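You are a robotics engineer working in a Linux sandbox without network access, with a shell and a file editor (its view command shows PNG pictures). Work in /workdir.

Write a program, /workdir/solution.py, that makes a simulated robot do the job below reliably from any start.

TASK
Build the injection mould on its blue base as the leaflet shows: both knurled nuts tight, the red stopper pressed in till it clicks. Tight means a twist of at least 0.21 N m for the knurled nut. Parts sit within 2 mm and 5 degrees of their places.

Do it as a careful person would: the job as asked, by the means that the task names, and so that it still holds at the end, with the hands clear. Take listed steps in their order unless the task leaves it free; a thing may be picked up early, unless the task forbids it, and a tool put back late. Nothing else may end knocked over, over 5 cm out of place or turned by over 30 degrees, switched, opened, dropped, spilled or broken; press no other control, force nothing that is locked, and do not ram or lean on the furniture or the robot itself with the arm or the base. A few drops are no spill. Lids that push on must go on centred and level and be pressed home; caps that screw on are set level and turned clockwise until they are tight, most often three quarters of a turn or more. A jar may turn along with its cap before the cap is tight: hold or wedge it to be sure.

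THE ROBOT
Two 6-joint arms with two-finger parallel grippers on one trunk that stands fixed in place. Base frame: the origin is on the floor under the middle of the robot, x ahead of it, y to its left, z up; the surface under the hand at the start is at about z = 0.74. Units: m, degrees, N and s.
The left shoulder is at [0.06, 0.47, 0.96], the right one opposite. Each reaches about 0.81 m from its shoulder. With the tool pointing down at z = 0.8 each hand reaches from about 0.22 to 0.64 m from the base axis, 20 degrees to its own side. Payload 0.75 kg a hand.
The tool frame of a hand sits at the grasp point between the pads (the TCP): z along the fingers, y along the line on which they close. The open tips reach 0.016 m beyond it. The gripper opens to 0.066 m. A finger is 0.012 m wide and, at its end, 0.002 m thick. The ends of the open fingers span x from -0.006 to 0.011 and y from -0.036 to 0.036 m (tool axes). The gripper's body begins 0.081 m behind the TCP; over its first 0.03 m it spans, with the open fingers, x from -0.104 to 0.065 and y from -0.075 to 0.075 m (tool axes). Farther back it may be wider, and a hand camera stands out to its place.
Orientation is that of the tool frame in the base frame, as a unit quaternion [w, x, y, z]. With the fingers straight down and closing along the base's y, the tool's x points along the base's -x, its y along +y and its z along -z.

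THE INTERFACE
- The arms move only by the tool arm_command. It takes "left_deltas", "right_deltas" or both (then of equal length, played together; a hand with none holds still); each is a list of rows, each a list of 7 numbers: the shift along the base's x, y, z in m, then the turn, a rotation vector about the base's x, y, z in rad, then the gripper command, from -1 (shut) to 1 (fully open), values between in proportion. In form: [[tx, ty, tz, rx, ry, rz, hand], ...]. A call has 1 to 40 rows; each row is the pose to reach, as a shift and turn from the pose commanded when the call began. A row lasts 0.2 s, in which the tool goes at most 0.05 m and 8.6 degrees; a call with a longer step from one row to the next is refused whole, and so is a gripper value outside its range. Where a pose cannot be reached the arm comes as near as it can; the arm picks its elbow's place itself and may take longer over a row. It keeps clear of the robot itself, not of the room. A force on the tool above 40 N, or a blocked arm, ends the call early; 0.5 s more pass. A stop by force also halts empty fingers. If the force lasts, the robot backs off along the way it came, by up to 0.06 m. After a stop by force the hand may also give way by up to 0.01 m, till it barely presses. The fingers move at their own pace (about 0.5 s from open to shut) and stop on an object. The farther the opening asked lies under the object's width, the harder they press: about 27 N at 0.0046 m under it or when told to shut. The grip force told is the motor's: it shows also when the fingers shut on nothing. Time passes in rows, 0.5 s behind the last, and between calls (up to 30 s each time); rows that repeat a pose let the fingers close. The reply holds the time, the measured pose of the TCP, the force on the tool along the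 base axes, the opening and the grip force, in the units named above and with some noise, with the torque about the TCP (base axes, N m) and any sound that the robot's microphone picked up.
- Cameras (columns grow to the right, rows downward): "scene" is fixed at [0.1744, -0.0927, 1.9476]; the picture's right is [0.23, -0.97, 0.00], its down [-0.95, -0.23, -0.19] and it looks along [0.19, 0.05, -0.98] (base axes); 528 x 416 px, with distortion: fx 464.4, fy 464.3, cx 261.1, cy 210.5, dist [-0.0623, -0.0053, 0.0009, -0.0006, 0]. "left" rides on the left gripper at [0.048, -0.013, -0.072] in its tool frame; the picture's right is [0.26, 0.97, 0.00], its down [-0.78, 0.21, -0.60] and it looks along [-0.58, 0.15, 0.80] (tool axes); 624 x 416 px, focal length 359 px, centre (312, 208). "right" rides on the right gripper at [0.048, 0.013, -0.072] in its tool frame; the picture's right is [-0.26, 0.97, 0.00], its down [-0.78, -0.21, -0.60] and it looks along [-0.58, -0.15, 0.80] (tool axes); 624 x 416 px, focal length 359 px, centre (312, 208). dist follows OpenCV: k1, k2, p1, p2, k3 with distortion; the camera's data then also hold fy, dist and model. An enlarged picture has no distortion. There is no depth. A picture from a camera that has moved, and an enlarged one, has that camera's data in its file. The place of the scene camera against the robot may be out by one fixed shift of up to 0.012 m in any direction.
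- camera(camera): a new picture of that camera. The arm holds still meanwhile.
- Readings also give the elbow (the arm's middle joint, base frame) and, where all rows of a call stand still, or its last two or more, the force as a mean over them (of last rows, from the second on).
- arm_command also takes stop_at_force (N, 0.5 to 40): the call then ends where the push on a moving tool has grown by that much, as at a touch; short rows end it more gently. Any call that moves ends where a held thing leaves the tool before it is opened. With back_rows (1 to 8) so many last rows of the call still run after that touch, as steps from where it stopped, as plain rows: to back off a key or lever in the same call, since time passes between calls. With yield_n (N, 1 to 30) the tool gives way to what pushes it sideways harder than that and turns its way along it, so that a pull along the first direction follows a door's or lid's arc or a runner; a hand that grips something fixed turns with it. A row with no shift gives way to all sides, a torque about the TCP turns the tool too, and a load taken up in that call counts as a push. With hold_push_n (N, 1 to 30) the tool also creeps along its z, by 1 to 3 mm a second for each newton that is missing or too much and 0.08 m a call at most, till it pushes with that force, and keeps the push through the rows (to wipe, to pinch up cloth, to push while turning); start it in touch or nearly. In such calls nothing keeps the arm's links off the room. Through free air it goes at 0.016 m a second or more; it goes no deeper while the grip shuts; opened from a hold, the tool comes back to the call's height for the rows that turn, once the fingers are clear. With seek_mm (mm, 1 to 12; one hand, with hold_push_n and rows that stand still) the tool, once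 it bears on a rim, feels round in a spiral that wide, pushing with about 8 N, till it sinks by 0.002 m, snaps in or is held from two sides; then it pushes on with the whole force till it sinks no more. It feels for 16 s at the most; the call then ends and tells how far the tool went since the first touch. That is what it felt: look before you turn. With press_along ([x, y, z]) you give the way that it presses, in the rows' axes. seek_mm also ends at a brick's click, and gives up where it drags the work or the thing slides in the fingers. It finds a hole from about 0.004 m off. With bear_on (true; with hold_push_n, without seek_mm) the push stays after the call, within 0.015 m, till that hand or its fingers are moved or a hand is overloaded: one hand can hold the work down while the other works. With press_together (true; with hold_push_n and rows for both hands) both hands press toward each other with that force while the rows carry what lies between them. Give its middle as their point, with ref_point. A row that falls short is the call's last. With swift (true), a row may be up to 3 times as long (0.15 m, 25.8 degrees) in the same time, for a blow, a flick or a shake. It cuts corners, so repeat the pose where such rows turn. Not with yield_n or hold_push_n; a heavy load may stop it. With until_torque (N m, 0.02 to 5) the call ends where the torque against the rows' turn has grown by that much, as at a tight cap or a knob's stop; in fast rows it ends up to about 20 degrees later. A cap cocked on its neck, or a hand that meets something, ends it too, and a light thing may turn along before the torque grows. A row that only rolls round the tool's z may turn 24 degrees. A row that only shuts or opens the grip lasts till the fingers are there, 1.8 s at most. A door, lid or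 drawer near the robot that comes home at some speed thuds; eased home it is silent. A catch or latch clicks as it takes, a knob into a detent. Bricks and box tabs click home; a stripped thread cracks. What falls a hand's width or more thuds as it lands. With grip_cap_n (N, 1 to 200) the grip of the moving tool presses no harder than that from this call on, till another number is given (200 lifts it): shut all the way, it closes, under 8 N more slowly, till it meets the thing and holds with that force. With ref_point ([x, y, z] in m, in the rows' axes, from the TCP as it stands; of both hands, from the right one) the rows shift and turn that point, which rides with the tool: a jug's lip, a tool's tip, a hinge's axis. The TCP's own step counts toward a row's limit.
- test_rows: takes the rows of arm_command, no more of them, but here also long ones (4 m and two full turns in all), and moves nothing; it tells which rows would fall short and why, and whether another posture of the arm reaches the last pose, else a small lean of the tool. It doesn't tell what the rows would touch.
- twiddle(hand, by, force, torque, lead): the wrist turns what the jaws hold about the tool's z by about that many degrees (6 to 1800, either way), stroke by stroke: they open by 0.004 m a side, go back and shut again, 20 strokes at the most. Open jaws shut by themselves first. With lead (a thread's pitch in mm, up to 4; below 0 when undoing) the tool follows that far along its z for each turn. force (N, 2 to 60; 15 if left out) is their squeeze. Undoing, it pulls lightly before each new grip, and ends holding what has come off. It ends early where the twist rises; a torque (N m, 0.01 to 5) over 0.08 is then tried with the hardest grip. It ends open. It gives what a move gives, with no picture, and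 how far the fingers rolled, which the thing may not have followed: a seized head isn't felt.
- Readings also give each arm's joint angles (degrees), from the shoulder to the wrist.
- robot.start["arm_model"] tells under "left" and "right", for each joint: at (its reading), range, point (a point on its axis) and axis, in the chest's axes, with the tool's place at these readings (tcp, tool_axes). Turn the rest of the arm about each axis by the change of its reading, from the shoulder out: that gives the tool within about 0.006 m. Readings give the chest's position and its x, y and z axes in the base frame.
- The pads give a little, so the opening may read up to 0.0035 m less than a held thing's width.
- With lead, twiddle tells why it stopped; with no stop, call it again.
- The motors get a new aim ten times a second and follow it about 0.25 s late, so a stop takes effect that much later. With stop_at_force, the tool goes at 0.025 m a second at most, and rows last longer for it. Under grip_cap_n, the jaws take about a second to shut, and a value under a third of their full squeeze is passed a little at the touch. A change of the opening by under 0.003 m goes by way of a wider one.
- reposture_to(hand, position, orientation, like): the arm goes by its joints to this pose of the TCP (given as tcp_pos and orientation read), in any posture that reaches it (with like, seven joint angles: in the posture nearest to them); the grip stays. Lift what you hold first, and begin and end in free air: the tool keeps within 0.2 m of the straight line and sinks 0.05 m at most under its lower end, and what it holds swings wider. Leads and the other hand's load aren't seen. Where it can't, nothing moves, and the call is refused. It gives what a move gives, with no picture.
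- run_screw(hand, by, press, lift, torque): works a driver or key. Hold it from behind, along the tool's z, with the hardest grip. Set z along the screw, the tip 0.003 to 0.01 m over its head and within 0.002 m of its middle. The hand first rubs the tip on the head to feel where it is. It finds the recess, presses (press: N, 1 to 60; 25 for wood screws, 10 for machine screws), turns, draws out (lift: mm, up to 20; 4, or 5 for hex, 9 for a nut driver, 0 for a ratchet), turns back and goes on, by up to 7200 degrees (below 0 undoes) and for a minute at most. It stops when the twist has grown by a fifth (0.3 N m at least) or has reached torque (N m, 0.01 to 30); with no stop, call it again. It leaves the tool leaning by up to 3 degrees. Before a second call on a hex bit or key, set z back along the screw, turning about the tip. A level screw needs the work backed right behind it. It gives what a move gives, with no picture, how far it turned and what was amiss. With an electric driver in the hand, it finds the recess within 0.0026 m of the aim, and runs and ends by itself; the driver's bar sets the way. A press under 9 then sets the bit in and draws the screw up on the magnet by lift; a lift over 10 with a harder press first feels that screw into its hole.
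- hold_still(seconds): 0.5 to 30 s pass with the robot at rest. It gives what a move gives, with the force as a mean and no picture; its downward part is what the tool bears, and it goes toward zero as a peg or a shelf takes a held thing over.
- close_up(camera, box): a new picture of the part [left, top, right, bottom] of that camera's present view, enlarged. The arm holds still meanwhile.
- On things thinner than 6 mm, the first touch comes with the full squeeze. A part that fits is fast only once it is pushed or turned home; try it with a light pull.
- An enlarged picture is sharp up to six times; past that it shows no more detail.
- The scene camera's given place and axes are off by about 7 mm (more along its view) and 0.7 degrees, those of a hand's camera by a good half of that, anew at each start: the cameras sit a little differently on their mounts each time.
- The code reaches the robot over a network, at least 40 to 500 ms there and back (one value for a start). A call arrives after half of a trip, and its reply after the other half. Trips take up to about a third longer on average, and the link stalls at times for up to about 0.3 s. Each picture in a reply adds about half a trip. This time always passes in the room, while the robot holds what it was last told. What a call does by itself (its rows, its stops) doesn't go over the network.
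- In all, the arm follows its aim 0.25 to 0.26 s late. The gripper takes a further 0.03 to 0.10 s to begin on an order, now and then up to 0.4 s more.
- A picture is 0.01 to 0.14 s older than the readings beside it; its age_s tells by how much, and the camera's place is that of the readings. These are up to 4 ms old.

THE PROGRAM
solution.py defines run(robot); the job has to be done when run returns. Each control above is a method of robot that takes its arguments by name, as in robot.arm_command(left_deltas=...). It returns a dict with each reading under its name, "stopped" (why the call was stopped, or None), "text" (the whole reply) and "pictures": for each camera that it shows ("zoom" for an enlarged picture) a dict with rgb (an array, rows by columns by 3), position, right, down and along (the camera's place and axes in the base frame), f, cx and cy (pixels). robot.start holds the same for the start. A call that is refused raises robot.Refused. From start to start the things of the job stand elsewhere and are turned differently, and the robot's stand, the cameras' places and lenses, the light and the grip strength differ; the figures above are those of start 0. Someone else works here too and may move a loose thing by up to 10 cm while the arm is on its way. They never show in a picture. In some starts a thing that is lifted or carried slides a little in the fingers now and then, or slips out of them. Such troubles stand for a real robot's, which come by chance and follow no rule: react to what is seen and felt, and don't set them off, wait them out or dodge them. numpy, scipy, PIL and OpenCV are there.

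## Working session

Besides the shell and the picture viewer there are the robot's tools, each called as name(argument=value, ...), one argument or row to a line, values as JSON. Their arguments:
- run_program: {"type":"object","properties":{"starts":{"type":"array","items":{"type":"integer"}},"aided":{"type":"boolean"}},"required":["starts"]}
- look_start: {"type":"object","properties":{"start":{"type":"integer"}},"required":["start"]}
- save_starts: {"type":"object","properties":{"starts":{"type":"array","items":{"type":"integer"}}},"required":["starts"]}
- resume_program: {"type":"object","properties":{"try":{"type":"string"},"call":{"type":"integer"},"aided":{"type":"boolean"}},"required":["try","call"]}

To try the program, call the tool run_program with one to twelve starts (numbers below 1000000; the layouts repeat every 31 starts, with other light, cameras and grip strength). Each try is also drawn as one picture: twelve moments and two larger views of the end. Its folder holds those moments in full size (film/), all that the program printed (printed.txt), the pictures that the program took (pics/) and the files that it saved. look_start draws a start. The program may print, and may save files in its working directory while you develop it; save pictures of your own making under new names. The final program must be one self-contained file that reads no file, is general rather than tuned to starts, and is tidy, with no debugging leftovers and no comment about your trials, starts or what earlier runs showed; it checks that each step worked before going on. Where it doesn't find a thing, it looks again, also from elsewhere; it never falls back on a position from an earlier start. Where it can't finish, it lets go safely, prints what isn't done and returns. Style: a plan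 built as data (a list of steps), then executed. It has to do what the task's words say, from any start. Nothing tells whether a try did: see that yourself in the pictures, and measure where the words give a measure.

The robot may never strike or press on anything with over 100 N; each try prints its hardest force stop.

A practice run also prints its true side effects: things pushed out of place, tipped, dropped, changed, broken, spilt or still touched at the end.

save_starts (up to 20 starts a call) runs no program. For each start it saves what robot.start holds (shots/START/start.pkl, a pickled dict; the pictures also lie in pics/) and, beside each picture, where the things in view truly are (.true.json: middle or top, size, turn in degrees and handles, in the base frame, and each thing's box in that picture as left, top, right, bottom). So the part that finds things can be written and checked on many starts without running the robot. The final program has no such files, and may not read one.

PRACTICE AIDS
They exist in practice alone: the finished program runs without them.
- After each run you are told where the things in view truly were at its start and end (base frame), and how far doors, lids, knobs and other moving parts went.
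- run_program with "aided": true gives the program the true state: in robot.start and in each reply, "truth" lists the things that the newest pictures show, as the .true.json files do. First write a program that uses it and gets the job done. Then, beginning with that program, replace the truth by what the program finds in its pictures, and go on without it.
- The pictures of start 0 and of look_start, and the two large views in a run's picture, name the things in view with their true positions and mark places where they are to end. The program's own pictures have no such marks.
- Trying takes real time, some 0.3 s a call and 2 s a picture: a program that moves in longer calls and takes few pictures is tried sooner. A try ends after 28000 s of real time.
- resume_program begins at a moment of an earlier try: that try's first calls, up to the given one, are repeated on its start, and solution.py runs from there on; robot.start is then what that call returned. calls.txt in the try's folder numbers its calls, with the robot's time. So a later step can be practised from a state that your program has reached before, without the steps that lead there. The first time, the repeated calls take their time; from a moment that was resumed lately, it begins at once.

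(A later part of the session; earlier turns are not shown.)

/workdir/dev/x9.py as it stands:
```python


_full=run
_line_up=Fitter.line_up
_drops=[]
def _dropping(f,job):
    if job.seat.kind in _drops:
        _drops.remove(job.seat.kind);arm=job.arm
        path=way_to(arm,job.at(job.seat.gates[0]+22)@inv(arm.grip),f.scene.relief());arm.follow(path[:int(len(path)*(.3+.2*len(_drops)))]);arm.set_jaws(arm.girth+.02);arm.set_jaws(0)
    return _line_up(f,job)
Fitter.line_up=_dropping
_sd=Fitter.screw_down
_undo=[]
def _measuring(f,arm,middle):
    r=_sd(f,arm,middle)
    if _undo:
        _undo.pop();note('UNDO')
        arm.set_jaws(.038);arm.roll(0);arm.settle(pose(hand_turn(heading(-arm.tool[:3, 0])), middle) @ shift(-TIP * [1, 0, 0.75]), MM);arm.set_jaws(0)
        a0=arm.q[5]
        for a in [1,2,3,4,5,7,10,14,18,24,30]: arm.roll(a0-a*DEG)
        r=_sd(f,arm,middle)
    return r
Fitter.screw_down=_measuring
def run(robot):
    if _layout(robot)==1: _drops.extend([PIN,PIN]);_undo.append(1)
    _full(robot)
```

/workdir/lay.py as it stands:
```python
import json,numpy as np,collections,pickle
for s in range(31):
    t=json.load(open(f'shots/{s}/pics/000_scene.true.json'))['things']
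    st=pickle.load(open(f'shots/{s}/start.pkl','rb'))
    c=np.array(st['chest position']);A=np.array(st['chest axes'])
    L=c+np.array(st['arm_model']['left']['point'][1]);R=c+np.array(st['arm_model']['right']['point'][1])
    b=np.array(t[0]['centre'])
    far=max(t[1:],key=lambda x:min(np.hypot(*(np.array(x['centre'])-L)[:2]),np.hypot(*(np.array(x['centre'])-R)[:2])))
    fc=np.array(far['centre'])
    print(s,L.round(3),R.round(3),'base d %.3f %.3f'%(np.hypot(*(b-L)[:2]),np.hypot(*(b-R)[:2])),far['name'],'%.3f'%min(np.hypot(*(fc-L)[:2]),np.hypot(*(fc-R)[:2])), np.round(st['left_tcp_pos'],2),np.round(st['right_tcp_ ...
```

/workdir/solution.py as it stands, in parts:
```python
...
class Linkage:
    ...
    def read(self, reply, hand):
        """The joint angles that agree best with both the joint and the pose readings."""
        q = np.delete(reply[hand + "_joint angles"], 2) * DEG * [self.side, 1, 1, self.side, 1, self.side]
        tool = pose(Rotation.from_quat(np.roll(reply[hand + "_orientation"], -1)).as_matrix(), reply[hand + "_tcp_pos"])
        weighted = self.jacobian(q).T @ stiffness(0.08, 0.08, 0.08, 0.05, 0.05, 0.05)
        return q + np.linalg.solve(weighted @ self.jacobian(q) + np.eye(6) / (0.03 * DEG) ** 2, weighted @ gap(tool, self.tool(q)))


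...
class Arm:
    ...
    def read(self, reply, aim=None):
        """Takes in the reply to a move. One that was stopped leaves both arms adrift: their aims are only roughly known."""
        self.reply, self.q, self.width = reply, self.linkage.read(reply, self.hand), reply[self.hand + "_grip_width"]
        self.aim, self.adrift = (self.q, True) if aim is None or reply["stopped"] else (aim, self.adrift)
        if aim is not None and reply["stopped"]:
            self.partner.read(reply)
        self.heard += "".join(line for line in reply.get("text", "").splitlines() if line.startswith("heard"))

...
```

run_program(
  starts=[1,0,4,21],
  aided=true,
)

```text
start 1: the program ran to its end; ended at 0 s after 0 calls; force stops 0; side effects: none; picture: runs/021_start1/film.png
truly, at the start (base frame, m): mould base middle [0.518, -0.015, 0.803], turned -84.0 degrees; ejector plate middle [0.336, 0.093, 0.751], turned -84.0 degrees; retainer plate middle [0.445, 0.457, 0.744], turned 44.0 degrees; core plate middle [0.595, 0.2, 0.756], turned -90.0 degrees; cavity plate middle [0.39, -0.25, 0.758], turned -90.0 degrees; top plate middle [0.566, -0.325, 0.754], turned 80.0 degrees; spacer block middle [0.4, 0.08, 0.766], turned 169.0 degrees; ejector pin middle [0.46, 0.345, 0.779], turned -90.0 degrees; return spring middle [0.659, 0.311, 0.751], turned -143.0 degrees; core insert middle [0.544, 0.3, 0.757], turned 39.0 degrees; guide bush middle [0.648, -0.252, 0.763], turned -25.0 degrees; spacer block middle [0.345, -0.026, 0.761], turned -103.0 degrees; ejector pin middle [0.46, 0.285, 0.779], turned -90.0 degrees; return spring middle [0.575, 0.106, 0.759], turned -56.0 degrees; core insert middle [0.71, 0.313, 0.749], turned 22.0 degrees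; guide bush middle [0.679, -0.436, 0.755], turned 78.0 degrees
truly, at the end (base frame, m): mould base middle [0.518, -0.015, 0.803], turned -84.0 degrees; ejector plate middle [0.336, 0.093, 0.751], turned -84.0 degrees; retainer plate middle [0.445, 0.457, 0.744], turned 44.0 degrees; core plate middle [0.595, 0.2, 0.756], turned -90.0 degrees; cavity plate middle [0.39, -0.25, 0.758], turned -90.0 degrees; top plate middle [0.566, -0.325, 0.754], turned 80.0 degrees; spacer block middle [0.4, 0.08, 0.766], turned 169.0 degrees; ejector pin middle [0.46, 0.345, 0.779], turned -90.0 degrees; return spring middle [0.659, 0.311, 0.751], turned -143.0 degrees; core insert middle [0.544, 0.3, 0.757], turned 39.0 degrees; guide bush middle [0.648, -0.252, 0.763], turned -25.0 degrees; spacer block middle [0.345, -0.026, 0.761], turned -103.0 degrees; ejector pin middle [0.46, 0.285, 0.779], turned -90.0 degrees; return spring middle [0.575, 0.106, 0.759], turned -56.0 degrees; core insert middle [0.71, 0.313, 0.749], turned 22.0 degrees; guide bush middle [0.679, -0.436, 0.755], turned 78.0 degrees
Traceback (most recent call last):
  File "solution.py", line 2295, in run
    try: _run(r)
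         ~~~~^^^
  File "solution.py", line 2264, in run
    if _layout(robot)==1: _drops.extend([PIN,PIN]);_undo.append(1)
       ^^^^^^^
NameError: name '_layout' is not defined

start 0: the program ran to its end; ended at 0 s after 0 calls; force stops 0; side effects: none; picture: runs/021_start0/film.png
truly, at the start (base frame, m): mould base middle [0.519, -0.026, 0.803], turned -92.0 degrees; ejector plate middle [0.383, 0.091, 0.751], turned 140.0 degrees; retainer plate middle [0.38, 0.319, 0.752], turned -90.0 degrees; core plate middle [0.59, 0.198, 0.756], turned -90.0 degrees; cavity plate middle [0.359, -0.31, 0.758], turned 9.0 degrees; top plate middle [0.591, -0.488, 0.746], turned -178.0 degrees; spacer block middle [0.484, 0.119, 0.769], turned -163.0 degrees; ejector pin middle [0.455, 0.343, 0.779], turned -90.0 degrees; return spring middle [0.531, 0.155, 0.759], turned -46.0 degrees; core insert middle [0.486, 0.451, 0.749], turned -25.0 degrees; guide bush middle [0.487, -0.466, 0.749], turned 179.0 degrees; spacer block middle [0.377, 0.461, 0.761], turned 106.0 degrees; ejector pin middle [0.455, 0.283, 0.779], turned -90.0 degrees; return spring middle [0.46, 0.405, 0.751], turned -112.0 degrees; core insert middle [0.681, 0.418, 0.749], turned -166.0 degrees; guide bush middle [0.664, -0.191, 0.755], turned 69.0 degrees
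truly, at the end (base frame, m): mould base middle [0.519, -0.026, 0.803], turned -92.0 degrees; ejector plate middle [0.383, 0.091, 0.751], turned 140.0 degrees; retainer plate middle [0.38, 0.319, 0.752], turned -90.0 degrees; core plate middle [0.59, 0.198, 0.756], turned -90.0 degrees; cavity plate middle [0.359, -0.31, 0.758], turned 9.0 degrees; top plate middle [0.591, -0.488, 0.746], turned -178.0 degrees; spacer block middle [0.484, 0.119, 0.769], turned -163.0 degrees; ejector pin middle [0.455, 0.343, 0.779], turned -90.0 degrees; return spring middle [0.531, 0.155, 0.759], turned -46.0 degrees; core insert middle [0.486, 0.451, 0.749], turned -25.0 degrees; guide bush middle [0.487, -0.466, 0.749], turned 179.0 degrees; spacer block middle [0.377, 0.461, 0.761], turned 106.0 degrees; ejector pin middle [0.455, 0.283, 0.779], turned -90.0 degrees; return spring middle [0.46, 0.405, 0.751], turned -112.0 degrees; core insert middle [0.681, 0.418, 0.749], turned -166.0 degrees; guide bush middle [0.664, -0.191, 0.755], turned 69.0 degrees
Traceback (most recent call last):
  File "solution.py", line 2295, in run
    try: _run(r)
         ~~~~^^^
  File "solution.py", line 2264, in run
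    if _layout(robot)==1: _drops.extend([PIN,PIN]);_undo.append(1)
       ^^^^^^^
NameError: name '_layout' is not defined

start 4: the program ran to its end; ended at 0 s after 0 calls; force stops 0; side effects: none; picture: runs/021_start4/film.png
truly, at the start (base frame, m): mould base middle [0.538, -0.133, 0.803], turned -106.0 degrees; ejector plate middle [0.435, 0.085, 0.753], turned -90.0 degrees; retainer plate middle [0.435, 0.22, 0.752], turned -90.0 degrees; core plate middle [0.645, 0.1, 0.756], turned -90.0 degrees; cavity plate middle [0.373, -0.305, 0.758], turned 74.0 degrees; top plate middle [0.645, -0.35, 0.754], turned -90.0 degrees; spacer block middle [0.516, 0.04, 0.769], turned 180.0 degrees; ejector pin middle [0.51, 0.245, 0.779], turned -90.0 degrees; return spring middle [0.726, 0.347, 0.751], turned -105.0 degrees; core insert middle [0.459, 0.306, 0.752], turned 97.0 degrees; guide bush middle [0.384, -0.568, 0.749], turned 0.0 degrees; spacer block middle [0.395, -0.036, 0.753], turned 82.0 degrees; ejector pin middle [0.51, 0.185, 0.779], turned -90.0 degrees; return spring middle [0.589, 0.009, 0.759], turned 104.0 degrees; core insert middle [0.65, 0.226, 0.757], turned -68.0 degrees; guide bush middle [0.341, -0.476, 0.755], turned 64.0 degrees
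truly, at the end (base frame, m): mould base middle [0.538, -0.133, 0.803], turned -106.0 degrees; ejector plate middle [0.435, 0.085, 0.753], turned -90.0 degrees; retainer plate middle [0.435, 0.22, 0.752], turned -90.0 degrees; core plate middle [0.645, 0.1, 0.756], turned -90.0 degrees; cavity plate middle [0.373, -0.305, 0.758], turned 74.0 degrees; top plate middle [0.645, -0.35, 0.754], turned -90.0 degrees; spacer block middle [0.516, 0.04, 0.769], turned 180.0 degrees; ejector pin middle [0.51, 0.245, 0.779], turned -90.0 degrees; return spring middle [0.726, 0.347, 0.751], turned -105.0 degrees; core insert middle [0.459, 0.306, 0.752], turned 97.0 degrees; guide bush middle [0.384, -0.568, 0.749], turned 0.0 degrees; spacer block middle [0.395, -0.036, 0.753], turned 82.0 degrees; ejector pin middle [0.51, 0.185, 0.779], turned -90.0 degrees; return spring middle [0.589, 0.009, 0.759], turned 104.0 degrees; core insert middle [0.65, 0.226, 0.757], turned -68.0 degrees; guide bush middle [0.341, -0.476, 0.755], turned 64.0 degrees
Traceback (most recent call last):
  File "solution.py", line 2295, in run
    try: _run(r)
         ~~~~^^^
  File "solution.py", line 2264, in run
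    if _layout(robot)==1: _drops.extend([PIN,PIN]);_undo.append(1)
       ^^^^^^^
NameError: name '_layout' is not defined

start 21: the program ran to its end; ended at 0 s after 0 calls; force stops 0; side effects: none; picture: runs/021_start21/film.png
truly, at the start (base frame, m): mould base middle [0.461, 0.006, 0.803], turned -87.0 degrees; ejector plate middle [0.303, 0.18, 0.753], turned 16.0 degrees; retainer plate middle [0.335, 0.37, 0.752], turned -90.0 degrees; core plate middle [0.545, 0.25, 0.756], turned -90.0 degrees; cavity plate middle [0.34, -0.2, 0.758], turned -90.0 degrees; top plate middle [0.545, -0.2, 0.754], turned -90.0 degrees; spacer block middle [0.467, 0.168, 0.769], turned -39.0 degrees; ejector pin middle [0.41, 0.395, 0.779], turned -90.0 degrees; return spring middle [0.673, 0.373, 0.751], turned -92.0 degrees; core insert middle [0.649, 0.466, 0.749], turned -129.0 degrees; guide bush middle [0.559, -0.328, 0.763], turned 7.0 degrees; spacer block middle [0.366, 0.475, 0.761], turned -101.0 degrees; ejector pin middle [0.41, 0.335, 0.779], turned -90.0 degrees; return spring middle [0.33, 0.111, 0.751], turned -164.0 degrees; core insert middle [0.623, 0.374, 0.75], turned 98.0 degrees; guide bush middle [0.619, -0.273, 0.755], turned -83.0 degrees
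truly, at the end (base frame, m): mould base middle [0.461, 0.006, 0.803], turned -87.0 degrees; ejector plate middle [0.303, 0.18, 0.753], turned 16.0 degrees; retainer plate middle [0.335, 0.37, 0.752], turned -90.0 degrees; core plate middle [0.545, 0.25, 0.756], turned -90.0 degrees; cavity plate middle [0.34, -0.2, 0.758], turned -90.0 degrees; top plate middle [0.545, -0.2, 0.754], turned -90.0 degrees; spacer block middle [0.467, 0.168, 0.769], turned -39.0 degrees; ejector pin middle [0.41, 0.395, 0.779], turned -90.0 degrees; return spring middle [0.673, 0.373, 0.751], turned -92.0 degrees; core insert middle [0.649, 0.466, 0.749], turned -129.0 degrees; guide bush middle [0.559, -0.328, 0.763], turned 7.0 degrees; spacer block middle [0.366, 0.475, 0.761], turned -101.0 degrees; ejector pin middle [0.41, 0.335, 0.779], turned -90.0 degrees; return spring middle [0.33, 0.111, 0.751], turned -164.0 degrees; core insert middle [0.623, 0.374, 0.75], turned 98.0 degrees; guide bush middle [0.619, -0.273, 0.755], turned -83.0 degrees
Traceback (most recent call last):
  File "solution.py", line 2295, in run
    try: _run(r)
         ~~~~^^^
  File "solution.py", line 2264, in run
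    if _layout(robot)==1: _drops.extend([PIN,PIN]);_undo.append(1)
       ^^^^^^^
NameError: name '_layout' is not defined
```

```bash
cd /workdir && cat > dev/lint.py <<'E'
"""undefined globals, unused globals/methods/locals"""
import sys,ast,symtable,builtins,re
src=open(sys.argv[1]).read();top=symtable.symtable(src,'s','exec');defined={s.get_name() for s in top.get_symbols() if s.is_assigned() or s.is_imported() or s.is_namespace()}|set(dir(builtins))
def walk(t):
    for s in t.get_symbols():
        if s.is_global() and s.is_referenced() and s.get_name() not in defined: print('UNDEFINED',s.get_name(),'in',t.get_name())
    for c in t.get_children(): walk(c)
walk(top)
tree=ast.parse(src)
if len(sys.argv)>2:
    for n in ast.walk(tree):
        if isinstance(n,(ast.FunctionDef,ast.ClassDef)) and len(re.findall(r'\b'+n.name+r'\b',src))<2: print('unused',n.name)
        if isinstance(n,ast.FunctionDef):
            st={x.id for x in ast.walk(n) if isinstance(x,ast.Name) and isinstance(x.ctx,ast.Store)}|{a.arg for a in n.args.args};ld={x.id for x in ast.walk(n) if isinstance(x,ast.Name) and isinstance(x.ctx,ast.Load)}
            if st-ld-{'_','self'}: print('unused local',n.name,st-ld-{'_','self'})
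    for d in defined-set(dir(builtins)):
        if len(re.findall(r'\b'+d+r'\b',src))<2: print('unused',d)
E
cat > dev/mk.sh <<'E'
#!/bin/bash
# usage: dev/mk.sh [extra files]  -> solution.py with recorder
cd /workdir; cat src/*.py "$@" dev/rec.py > solution.py; python3 dev/lint.py solution.py && wc -l solution.py
E
dev/mk.sh dev/lay.py dev/x9.py; python3 dev/lint.py solution.py u
```

```text
2323 solution.py
unused wrap
unused _try
unused _seats
unused local _strip {'s'}
unused __getattr__
unused _seats
unused wrap
unused _try
```

run_program(
  starts=[1,0,4,21],
  aided=true,
)

```text
start 1: the program ran to its end; ended at 1960 s after 711 calls; force stops 0; side effects: none; picture: runs/022_start1/film.png
truly, at the start (base frame, m): mould base middle [0.518, -0.015, 0.803], turned -84.0 degrees; ejector plate middle [0.336, 0.093, 0.751], turned -84.0 degrees; retainer plate middle [0.445, 0.457, 0.744], turned 44.0 degrees; core plate middle [0.595, 0.2, 0.756], turned -90.0 degrees; cavity plate middle [0.39, -0.25, 0.758], turned -90.0 degrees; top plate middle [0.566, -0.325, 0.754], turned 80.0 degrees; spacer block middle [0.4, 0.08, 0.766], turned 169.0 degrees; ejector pin middle [0.46, 0.345, 0.779], turned -90.0 degrees; return spring middle [0.659, 0.311, 0.751], turned -143.0 degrees; core insert middle [0.544, 0.3, 0.757], turned 39.0 degrees; guide bush middle [0.648, -0.252, 0.763], turned -25.0 degrees; spacer block middle [0.345, -0.026, 0.761], turned -103.0 degrees; ejector pin middle [0.46, 0.285, 0.779], turned -90.0 degrees; return spring middle [0.575, 0.106, 0.759], turned -56.0 degrees; core insert middle [0.71, 0.313, 0.749], turned 22.0 degrees; guide bush middle [0.679, -0.436, 0.755], turned 78.0 degrees
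truly, at the end (base frame, m): mould base middle [0.341, 0.001, 0.803], turned -92.0 degrees; retainer plate middle [0.445, 0.457, 0.744], turned 44.0 degrees; core plate middle [0.597, 0.191, 0.756], turned -90.0 degrees; cavity plate middle [0.39, -0.25, 0.758], turned -90.0 degrees; top plate middle [0.566, -0.325, 0.754], turned 80.0 degrees; spacer block middle [0.339, -0.057, 0.779], turned -93.0 degrees; ejector pin middle [0.513, 0.317, 0.753], turned -61.0 degrees; return spring middle [0.66, 0.311, 0.751], turned -143.0 degrees; core insert middle [0.546, 0.29, 0.757], turned 39.0 degrees; guide bush middle [0.648, -0.252, 0.763], turned -25.0 degrees; spacer block middle [0.342, 0.059, 0.779], turned 87.0 degrees; ejector pin middle [0.478, 0.117, 0.753], turned -88.0 degrees; return spring middle [0.578, 0.096, 0.759], turned -56.0 degrees; core insert middle [0.71, 0.313, 0.749], turned 22.0 degrees; guide bush middle [0.679, -0.436, 0.755], turned 78.0 degrees; sprue bush middle [0.308, -0.267, 0.756], turned -132.0 degrees
Trouble: the ejector plate is not where it was
Trouble: the ejector pin slipped out of the fingers
Trouble: the fingers missed the ejector pin
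Trouble: the ejector pin slipped out of the fingers
Trouble: the pin does not go into its recess
Trouble: the ejector pin is not where it was
Trouble: the ejector pin has moved
Trouble: the ejector pin is not where it was
Trouble: the ejector pin is not where it was
Trouble: the fingers missed the ejector pin
Trouble: the fingers missed the ejector pin
Trouble: the ejector pin cannot be grasped where it lies
Trouble: the ejector pin was not found
Trouble: the ejector pin was not found
Trouble: the ejector pin was not found
Not done: stand the first ejector pin on its head
Not done: stand the second ejector pin on its head
Not done: put the retainer plate over the pins
Not done: put the first return spring on its guide pin
Not done: put the second return spring on its guide pin
Not done: put the core plate on the pillars
Not done: put the first core insert into its pocket
Not done: put the second core insert into its pocket
Not done: lay the cavity plate on the core plate
Not done: put the first guide bush on its pillar
Not done: put the second guide bush on its pillar
Not done: put the top plate on the bushes
Not done: screw the first knurled nut tight
Not done: screw the second knurled nut tight
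Not done: put the sprue bush into the top plate
Not done: put the locating ring round the sprue bush
Not done: press the stopper in till it clicks

start 0: the program ran to its end; ended at 1177 s after 628 calls; force stops 0; side effects: none; picture: runs/022_start0/film.png
truly, at the start (base frame, m): mould base middle [0.519, -0.026, 0.803], turned -92.0 degrees; ejector plate middle [0.383, 0.091, 0.751], turned 140.0 degrees; retainer plate middle [0.38, 0.319, 0.752], turned -90.0 degrees; core plate middle [0.59, 0.198, 0.756], turned -90.0 degrees; cavity plate middle [0.359, -0.31, 0.758], turned 9.0 degrees; top plate middle [0.591, -0.488, 0.746], turned -178.0 degrees; spacer block middle [0.484, 0.119, 0.769], turned -163.0 degrees; ejector pin middle [0.455, 0.343, 0.779], turned -90.0 degrees; return spring middle [0.531, 0.155, 0.759], turned -46.0 degrees; core insert middle [0.486, 0.451, 0.749], turned -25.0 degrees; guide bush middle [0.487, -0.466, 0.749], turned 179.0 degrees; spacer block middle [0.377, 0.461, 0.761], turned 106.0 degrees; ejector pin middle [0.455, 0.283, 0.779], turned -90.0 degrees; return spring middle [0.46, 0.405, 0.751], turned -112.0 degrees; core insert middle [0.681, 0.418, 0.749], turned -166.0 degrees; guide bush middle [0.664, -0.191, 0.755], turned 69.0 degrees
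truly, at the end (base frame, m): mould base middle [0.34, 0.002, 0.803], turned -89.0 degrees; core plate middle [0.34, 0.002, 0.809], turned -89.0 degrees; cavity plate middle [0.34, 0.002, 0.827], turned 91.0 degrees; top plate middle [0.34, 0.002, 0.843], turned -89.0 degrees; spacer block middle [0.341, -0.056, 0.779], turned -89.0 degrees; sprue bush middle [0.34, 0.002, 0.847], turned 23.0 degrees; locating ring middle [0.34, 0.002, 0.854], turned -55.0 degrees; knurled nut middle [0.341, -0.056, 0.856], turned -48.0 degrees; knurled nut middle [0.339, 0.06, 0.856], turned 152.0 degrees; dust stopper middle [0.34, 0.002, 0.866], turned 60.0 degrees; cavity parts board middle [0.485, -0.297, 0.75], turned -90.0 degrees; ejector parts board middle [0.48, 0.248, 0.75], turned -90.0 degrees
Trouble: the ejector plate is not where it was
Trouble: the fingers missed the guide bush
Trouble: the fingers missed the guide bush
Trouble: the guide bush has moved
The mould is built.

start 4: the program ran to its end; ended at 1545 s after 730 calls; force stops 0; side effects: none; picture: runs/022_start4/film.png
truly, at the start (base frame, m): mould base middle [0.538, -0.133, 0.803], turned -106.0 degrees; ejector plate middle [0.435, 0.085, 0.753], turned -90.0 degrees; retainer plate middle [0.435, 0.22, 0.752], turned -90.0 degrees; core plate middle [0.645, 0.1, 0.756], turned -90.0 degrees; cavity plate middle [0.373, -0.305, 0.758], turned 74.0 degrees; top plate middle [0.645, -0.35, 0.754], turned -90.0 degrees; spacer block middle [0.516, 0.04, 0.769], turned 180.0 degrees; ejector pin middle [0.51, 0.245, 0.779], turned -90.0 degrees; return spring middle [0.726, 0.347, 0.751], turned -105.0 degrees; core insert middle [0.459, 0.306, 0.752], turned 97.0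 degrees; guide bush middle [0.384, -0.568, 0.749], turned 0.0 degrees; spacer block middle [0.395, -0.036, 0.753], turned 82.0 degrees; ejector pin middle [0.51, 0.185, 0.779], turned -90.0 degrees; return spring middle [0.589, 0.009, 0.759], turned 104.0 degrees; core insert middle [0.65, 0.226, 0.757], turned -68.0 degrees; guide bush middle [0.341, -0.476, 0.755], turned 64.0 degrees
truly, at the end (base frame, m): mould base middle [0.398, -0.122, 0.803], turned -99.0 degrees; ejector plate middle [0.398, -0.122, 0.763], turned -99.0 degrees; retainer plate middle [0.398, -0.121, 0.772], turned 81.0 degrees; core plate middle [0.398, -0.122, 0.809], turned -99.0 degrees; cavity plate middle [0.397, -0.121, 0.827], turned 81.0 degrees; top plate middle [0.397, -0.121, 0.843], turned -99.0 degrees; spacer block middle [0.407, -0.064, 0.779], turned 81.0 degrees; ejector pin middle [0.401, -0.105, 0.795], turned -59.0 degrees; core insert middle [0.401, -0.105, 0.818], turned -42.0 degrees; guide bush middle [0.407, -0.064, 0.832], turned 145.0 degrees; spacer block middle [0.388, -0.179, 0.779], turned 81.0 degrees; ejector pin middle [0.395, -0.138, 0.795], turned -146.0 degrees; core insert middle [0.395, -0.139, 0.818], turned -161.0 degrees; guide bush middle [0.388, -0.179, 0.832], turned 108.0 degrees; sprue bush middle [0.397, -0.121, 0.847], turned 71.0 degrees; locating ring middle [0.397, -0.121, 0.854], turned 97.0 degrees
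Trouble: the spacer block is not where it was
Trouble: the arm was stopped: stopped in row 13 (right hand): the held thing left the tool; the commanded pose is now the measured one
Trouble: the arm was stopped: stopped in row 9 (left hand): the held thing left the tool; the commanded pose is now the measured one
Trouble: the stopper does not click
The mould is built.

start 21: the program ran to its end; ended at 1931 s after 814 calls; force stops 0; side effects: none; picture: runs/022_start21/film.png
truly, at the start (base frame, m): mould base middle [0.461, 0.006, 0.803], turned -87.0 degrees; ejector plate middle [0.303, 0.18, 0.753], turned 16.0 degrees; retainer plate middle [0.335, 0.37, 0.752], turned -90.0 degrees; core plate middle [0.545, 0.25, 0.756], turned -90.0 degrees; cavity plate middle [0.34, -0.2, 0.758], turned -90.0 degrees; top plate middle [0.545, -0.2, 0.754], turned -90.0 degrees; spacer block middle [0.467, 0.168, 0.769], turned -39.0 degrees; ejector pin middle [0.41, 0.395, 0.779], turned -90.0 degrees; return spring middle [0.673, 0.373, 0.751], turned -92.0 degrees; core insert middle [0.649, 0.466, 0.749], turned -129.0 degrees; guide bush middle [0.559, -0.328, 0.763], turned 7.0 degrees; spacer block middle [0.366, 0.475, 0.761], turned -101.0 degrees; ejector pin middle [0.41, 0.335, 0.779], turned -90.0 degrees; return spring middle [0.33, 0.111, 0.751], turned -164.0 degrees; core insert middle [0.623, 0.374, 0.75], turned 98.0 degrees; guide bush middle [0.619, -0.273, 0.755], turned -83.0 degrees
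truly, at the end (base frame, m): mould base middle [0.285, 0.033, 0.803], turned -88.0 degrees; core plate middle [0.285, 0.034, 0.809], turned -88.0 degrees; cavity plate middle [0.285, 0.034, 0.827], turned -88.0 degrees; top plate middle [0.285, 0.034, 0.843], turned -88.0 degrees; spacer block middle [0.287, -0.025, 0.779], turned -88.0 degrees; guide bush middle [0.287, -0.024, 0.832], turned 47.0 degrees; spacer block middle [0.283, 0.091, 0.779], turned 92.0 degrees; guide bush middle [0.283, 0.092, 0.832], turned -44.0 degrees; sprue bush middle [0.569, -0.054, 0.756], turned 0.0 degrees; locating ring middle [0.473, -0.421, 0.745], turned -47.0 degrees; knurled nut middle [0.639, -0.335, 0.747], turned -56.0 degrees; knurled nut middle [0.264, -0.213, 0.753], turned 27.0 degrees; dust stopper middle [0.311, -0.299, 0.757], turned 69.0 degrees; ejector parts board middle [0.435, 0.3, 0.75], turned -90.0 degrees; cavity parts board middle [0.435, -0.25, 0.75], turned -90.0 degrees
Trouble: the guide bush does not go in
Trouble: the guide bush does not go in
Trouble: the cavity plate does not sit right
Trouble: the fingers did not get down at the knurled nut
Trouble: the fingers did not get down at the knurled nut
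Trouble: the fingers did not get down at the knurled nut
Trouble: the fingers did not get down at the knurled nut
Trouble: the fingers did not get down at the knurled nut
Trouble: the fingers did not get down at the knurled nut
Trouble: the fingers did not get down at the knurled nut
Trouble: the fingers did not get down at the knurled nut
Trouble: the fingers did not get down at the knurled nut
Trouble: the fingers did not get down at the knurled nut
Trouble: the fingers did not get down at the knurled nut
Trouble: the fingers did not get down at the knurled nut
Trouble: the fingers did not get down at the knurled nut
Trouble: the fingers did not get down at the knurled nut
Not done: screw the first knurled nut tight
Not done: screw the second knurled nut tight
Not done: put the sprue bush into the top plate
Not done: put the locating ring round the sprue bush
Not done: press the stopper in till it clicks
```

```bash
cd /workdir; ls; wc -l src/*.py; ls runs | tail -20
```

```text
dev
lay.py
mont.py
pics
runs
shots
solution.py
src
start0
   104 src/a_geom.py
   149 src/b_shape.py
   177 src/c_view.py
   105 src/d_kin.py
    46 src/e_bench.py
    57 src/e_parts.py
   139 src/f_calib.py
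   270 src/g_find.py
   194 src/h_arm.py
   211 src/i_plan.py
   112 src/j_scene.py
    15 src/k_steps.py
   181 src/l_look.py
   181 src/m_hand.py
   232 src/n_build.py
    66 src/z_main.py
  2239 total
015_start22
016_start14
016_start22
016_start3
016_start9
017_start1
017_start12
017_start14
017_start22
018_start14
019_start14
020_start14
021_start0
021_start1
021_start21
021_start4
022_start0
022_start1
022_start21
022_start4
```

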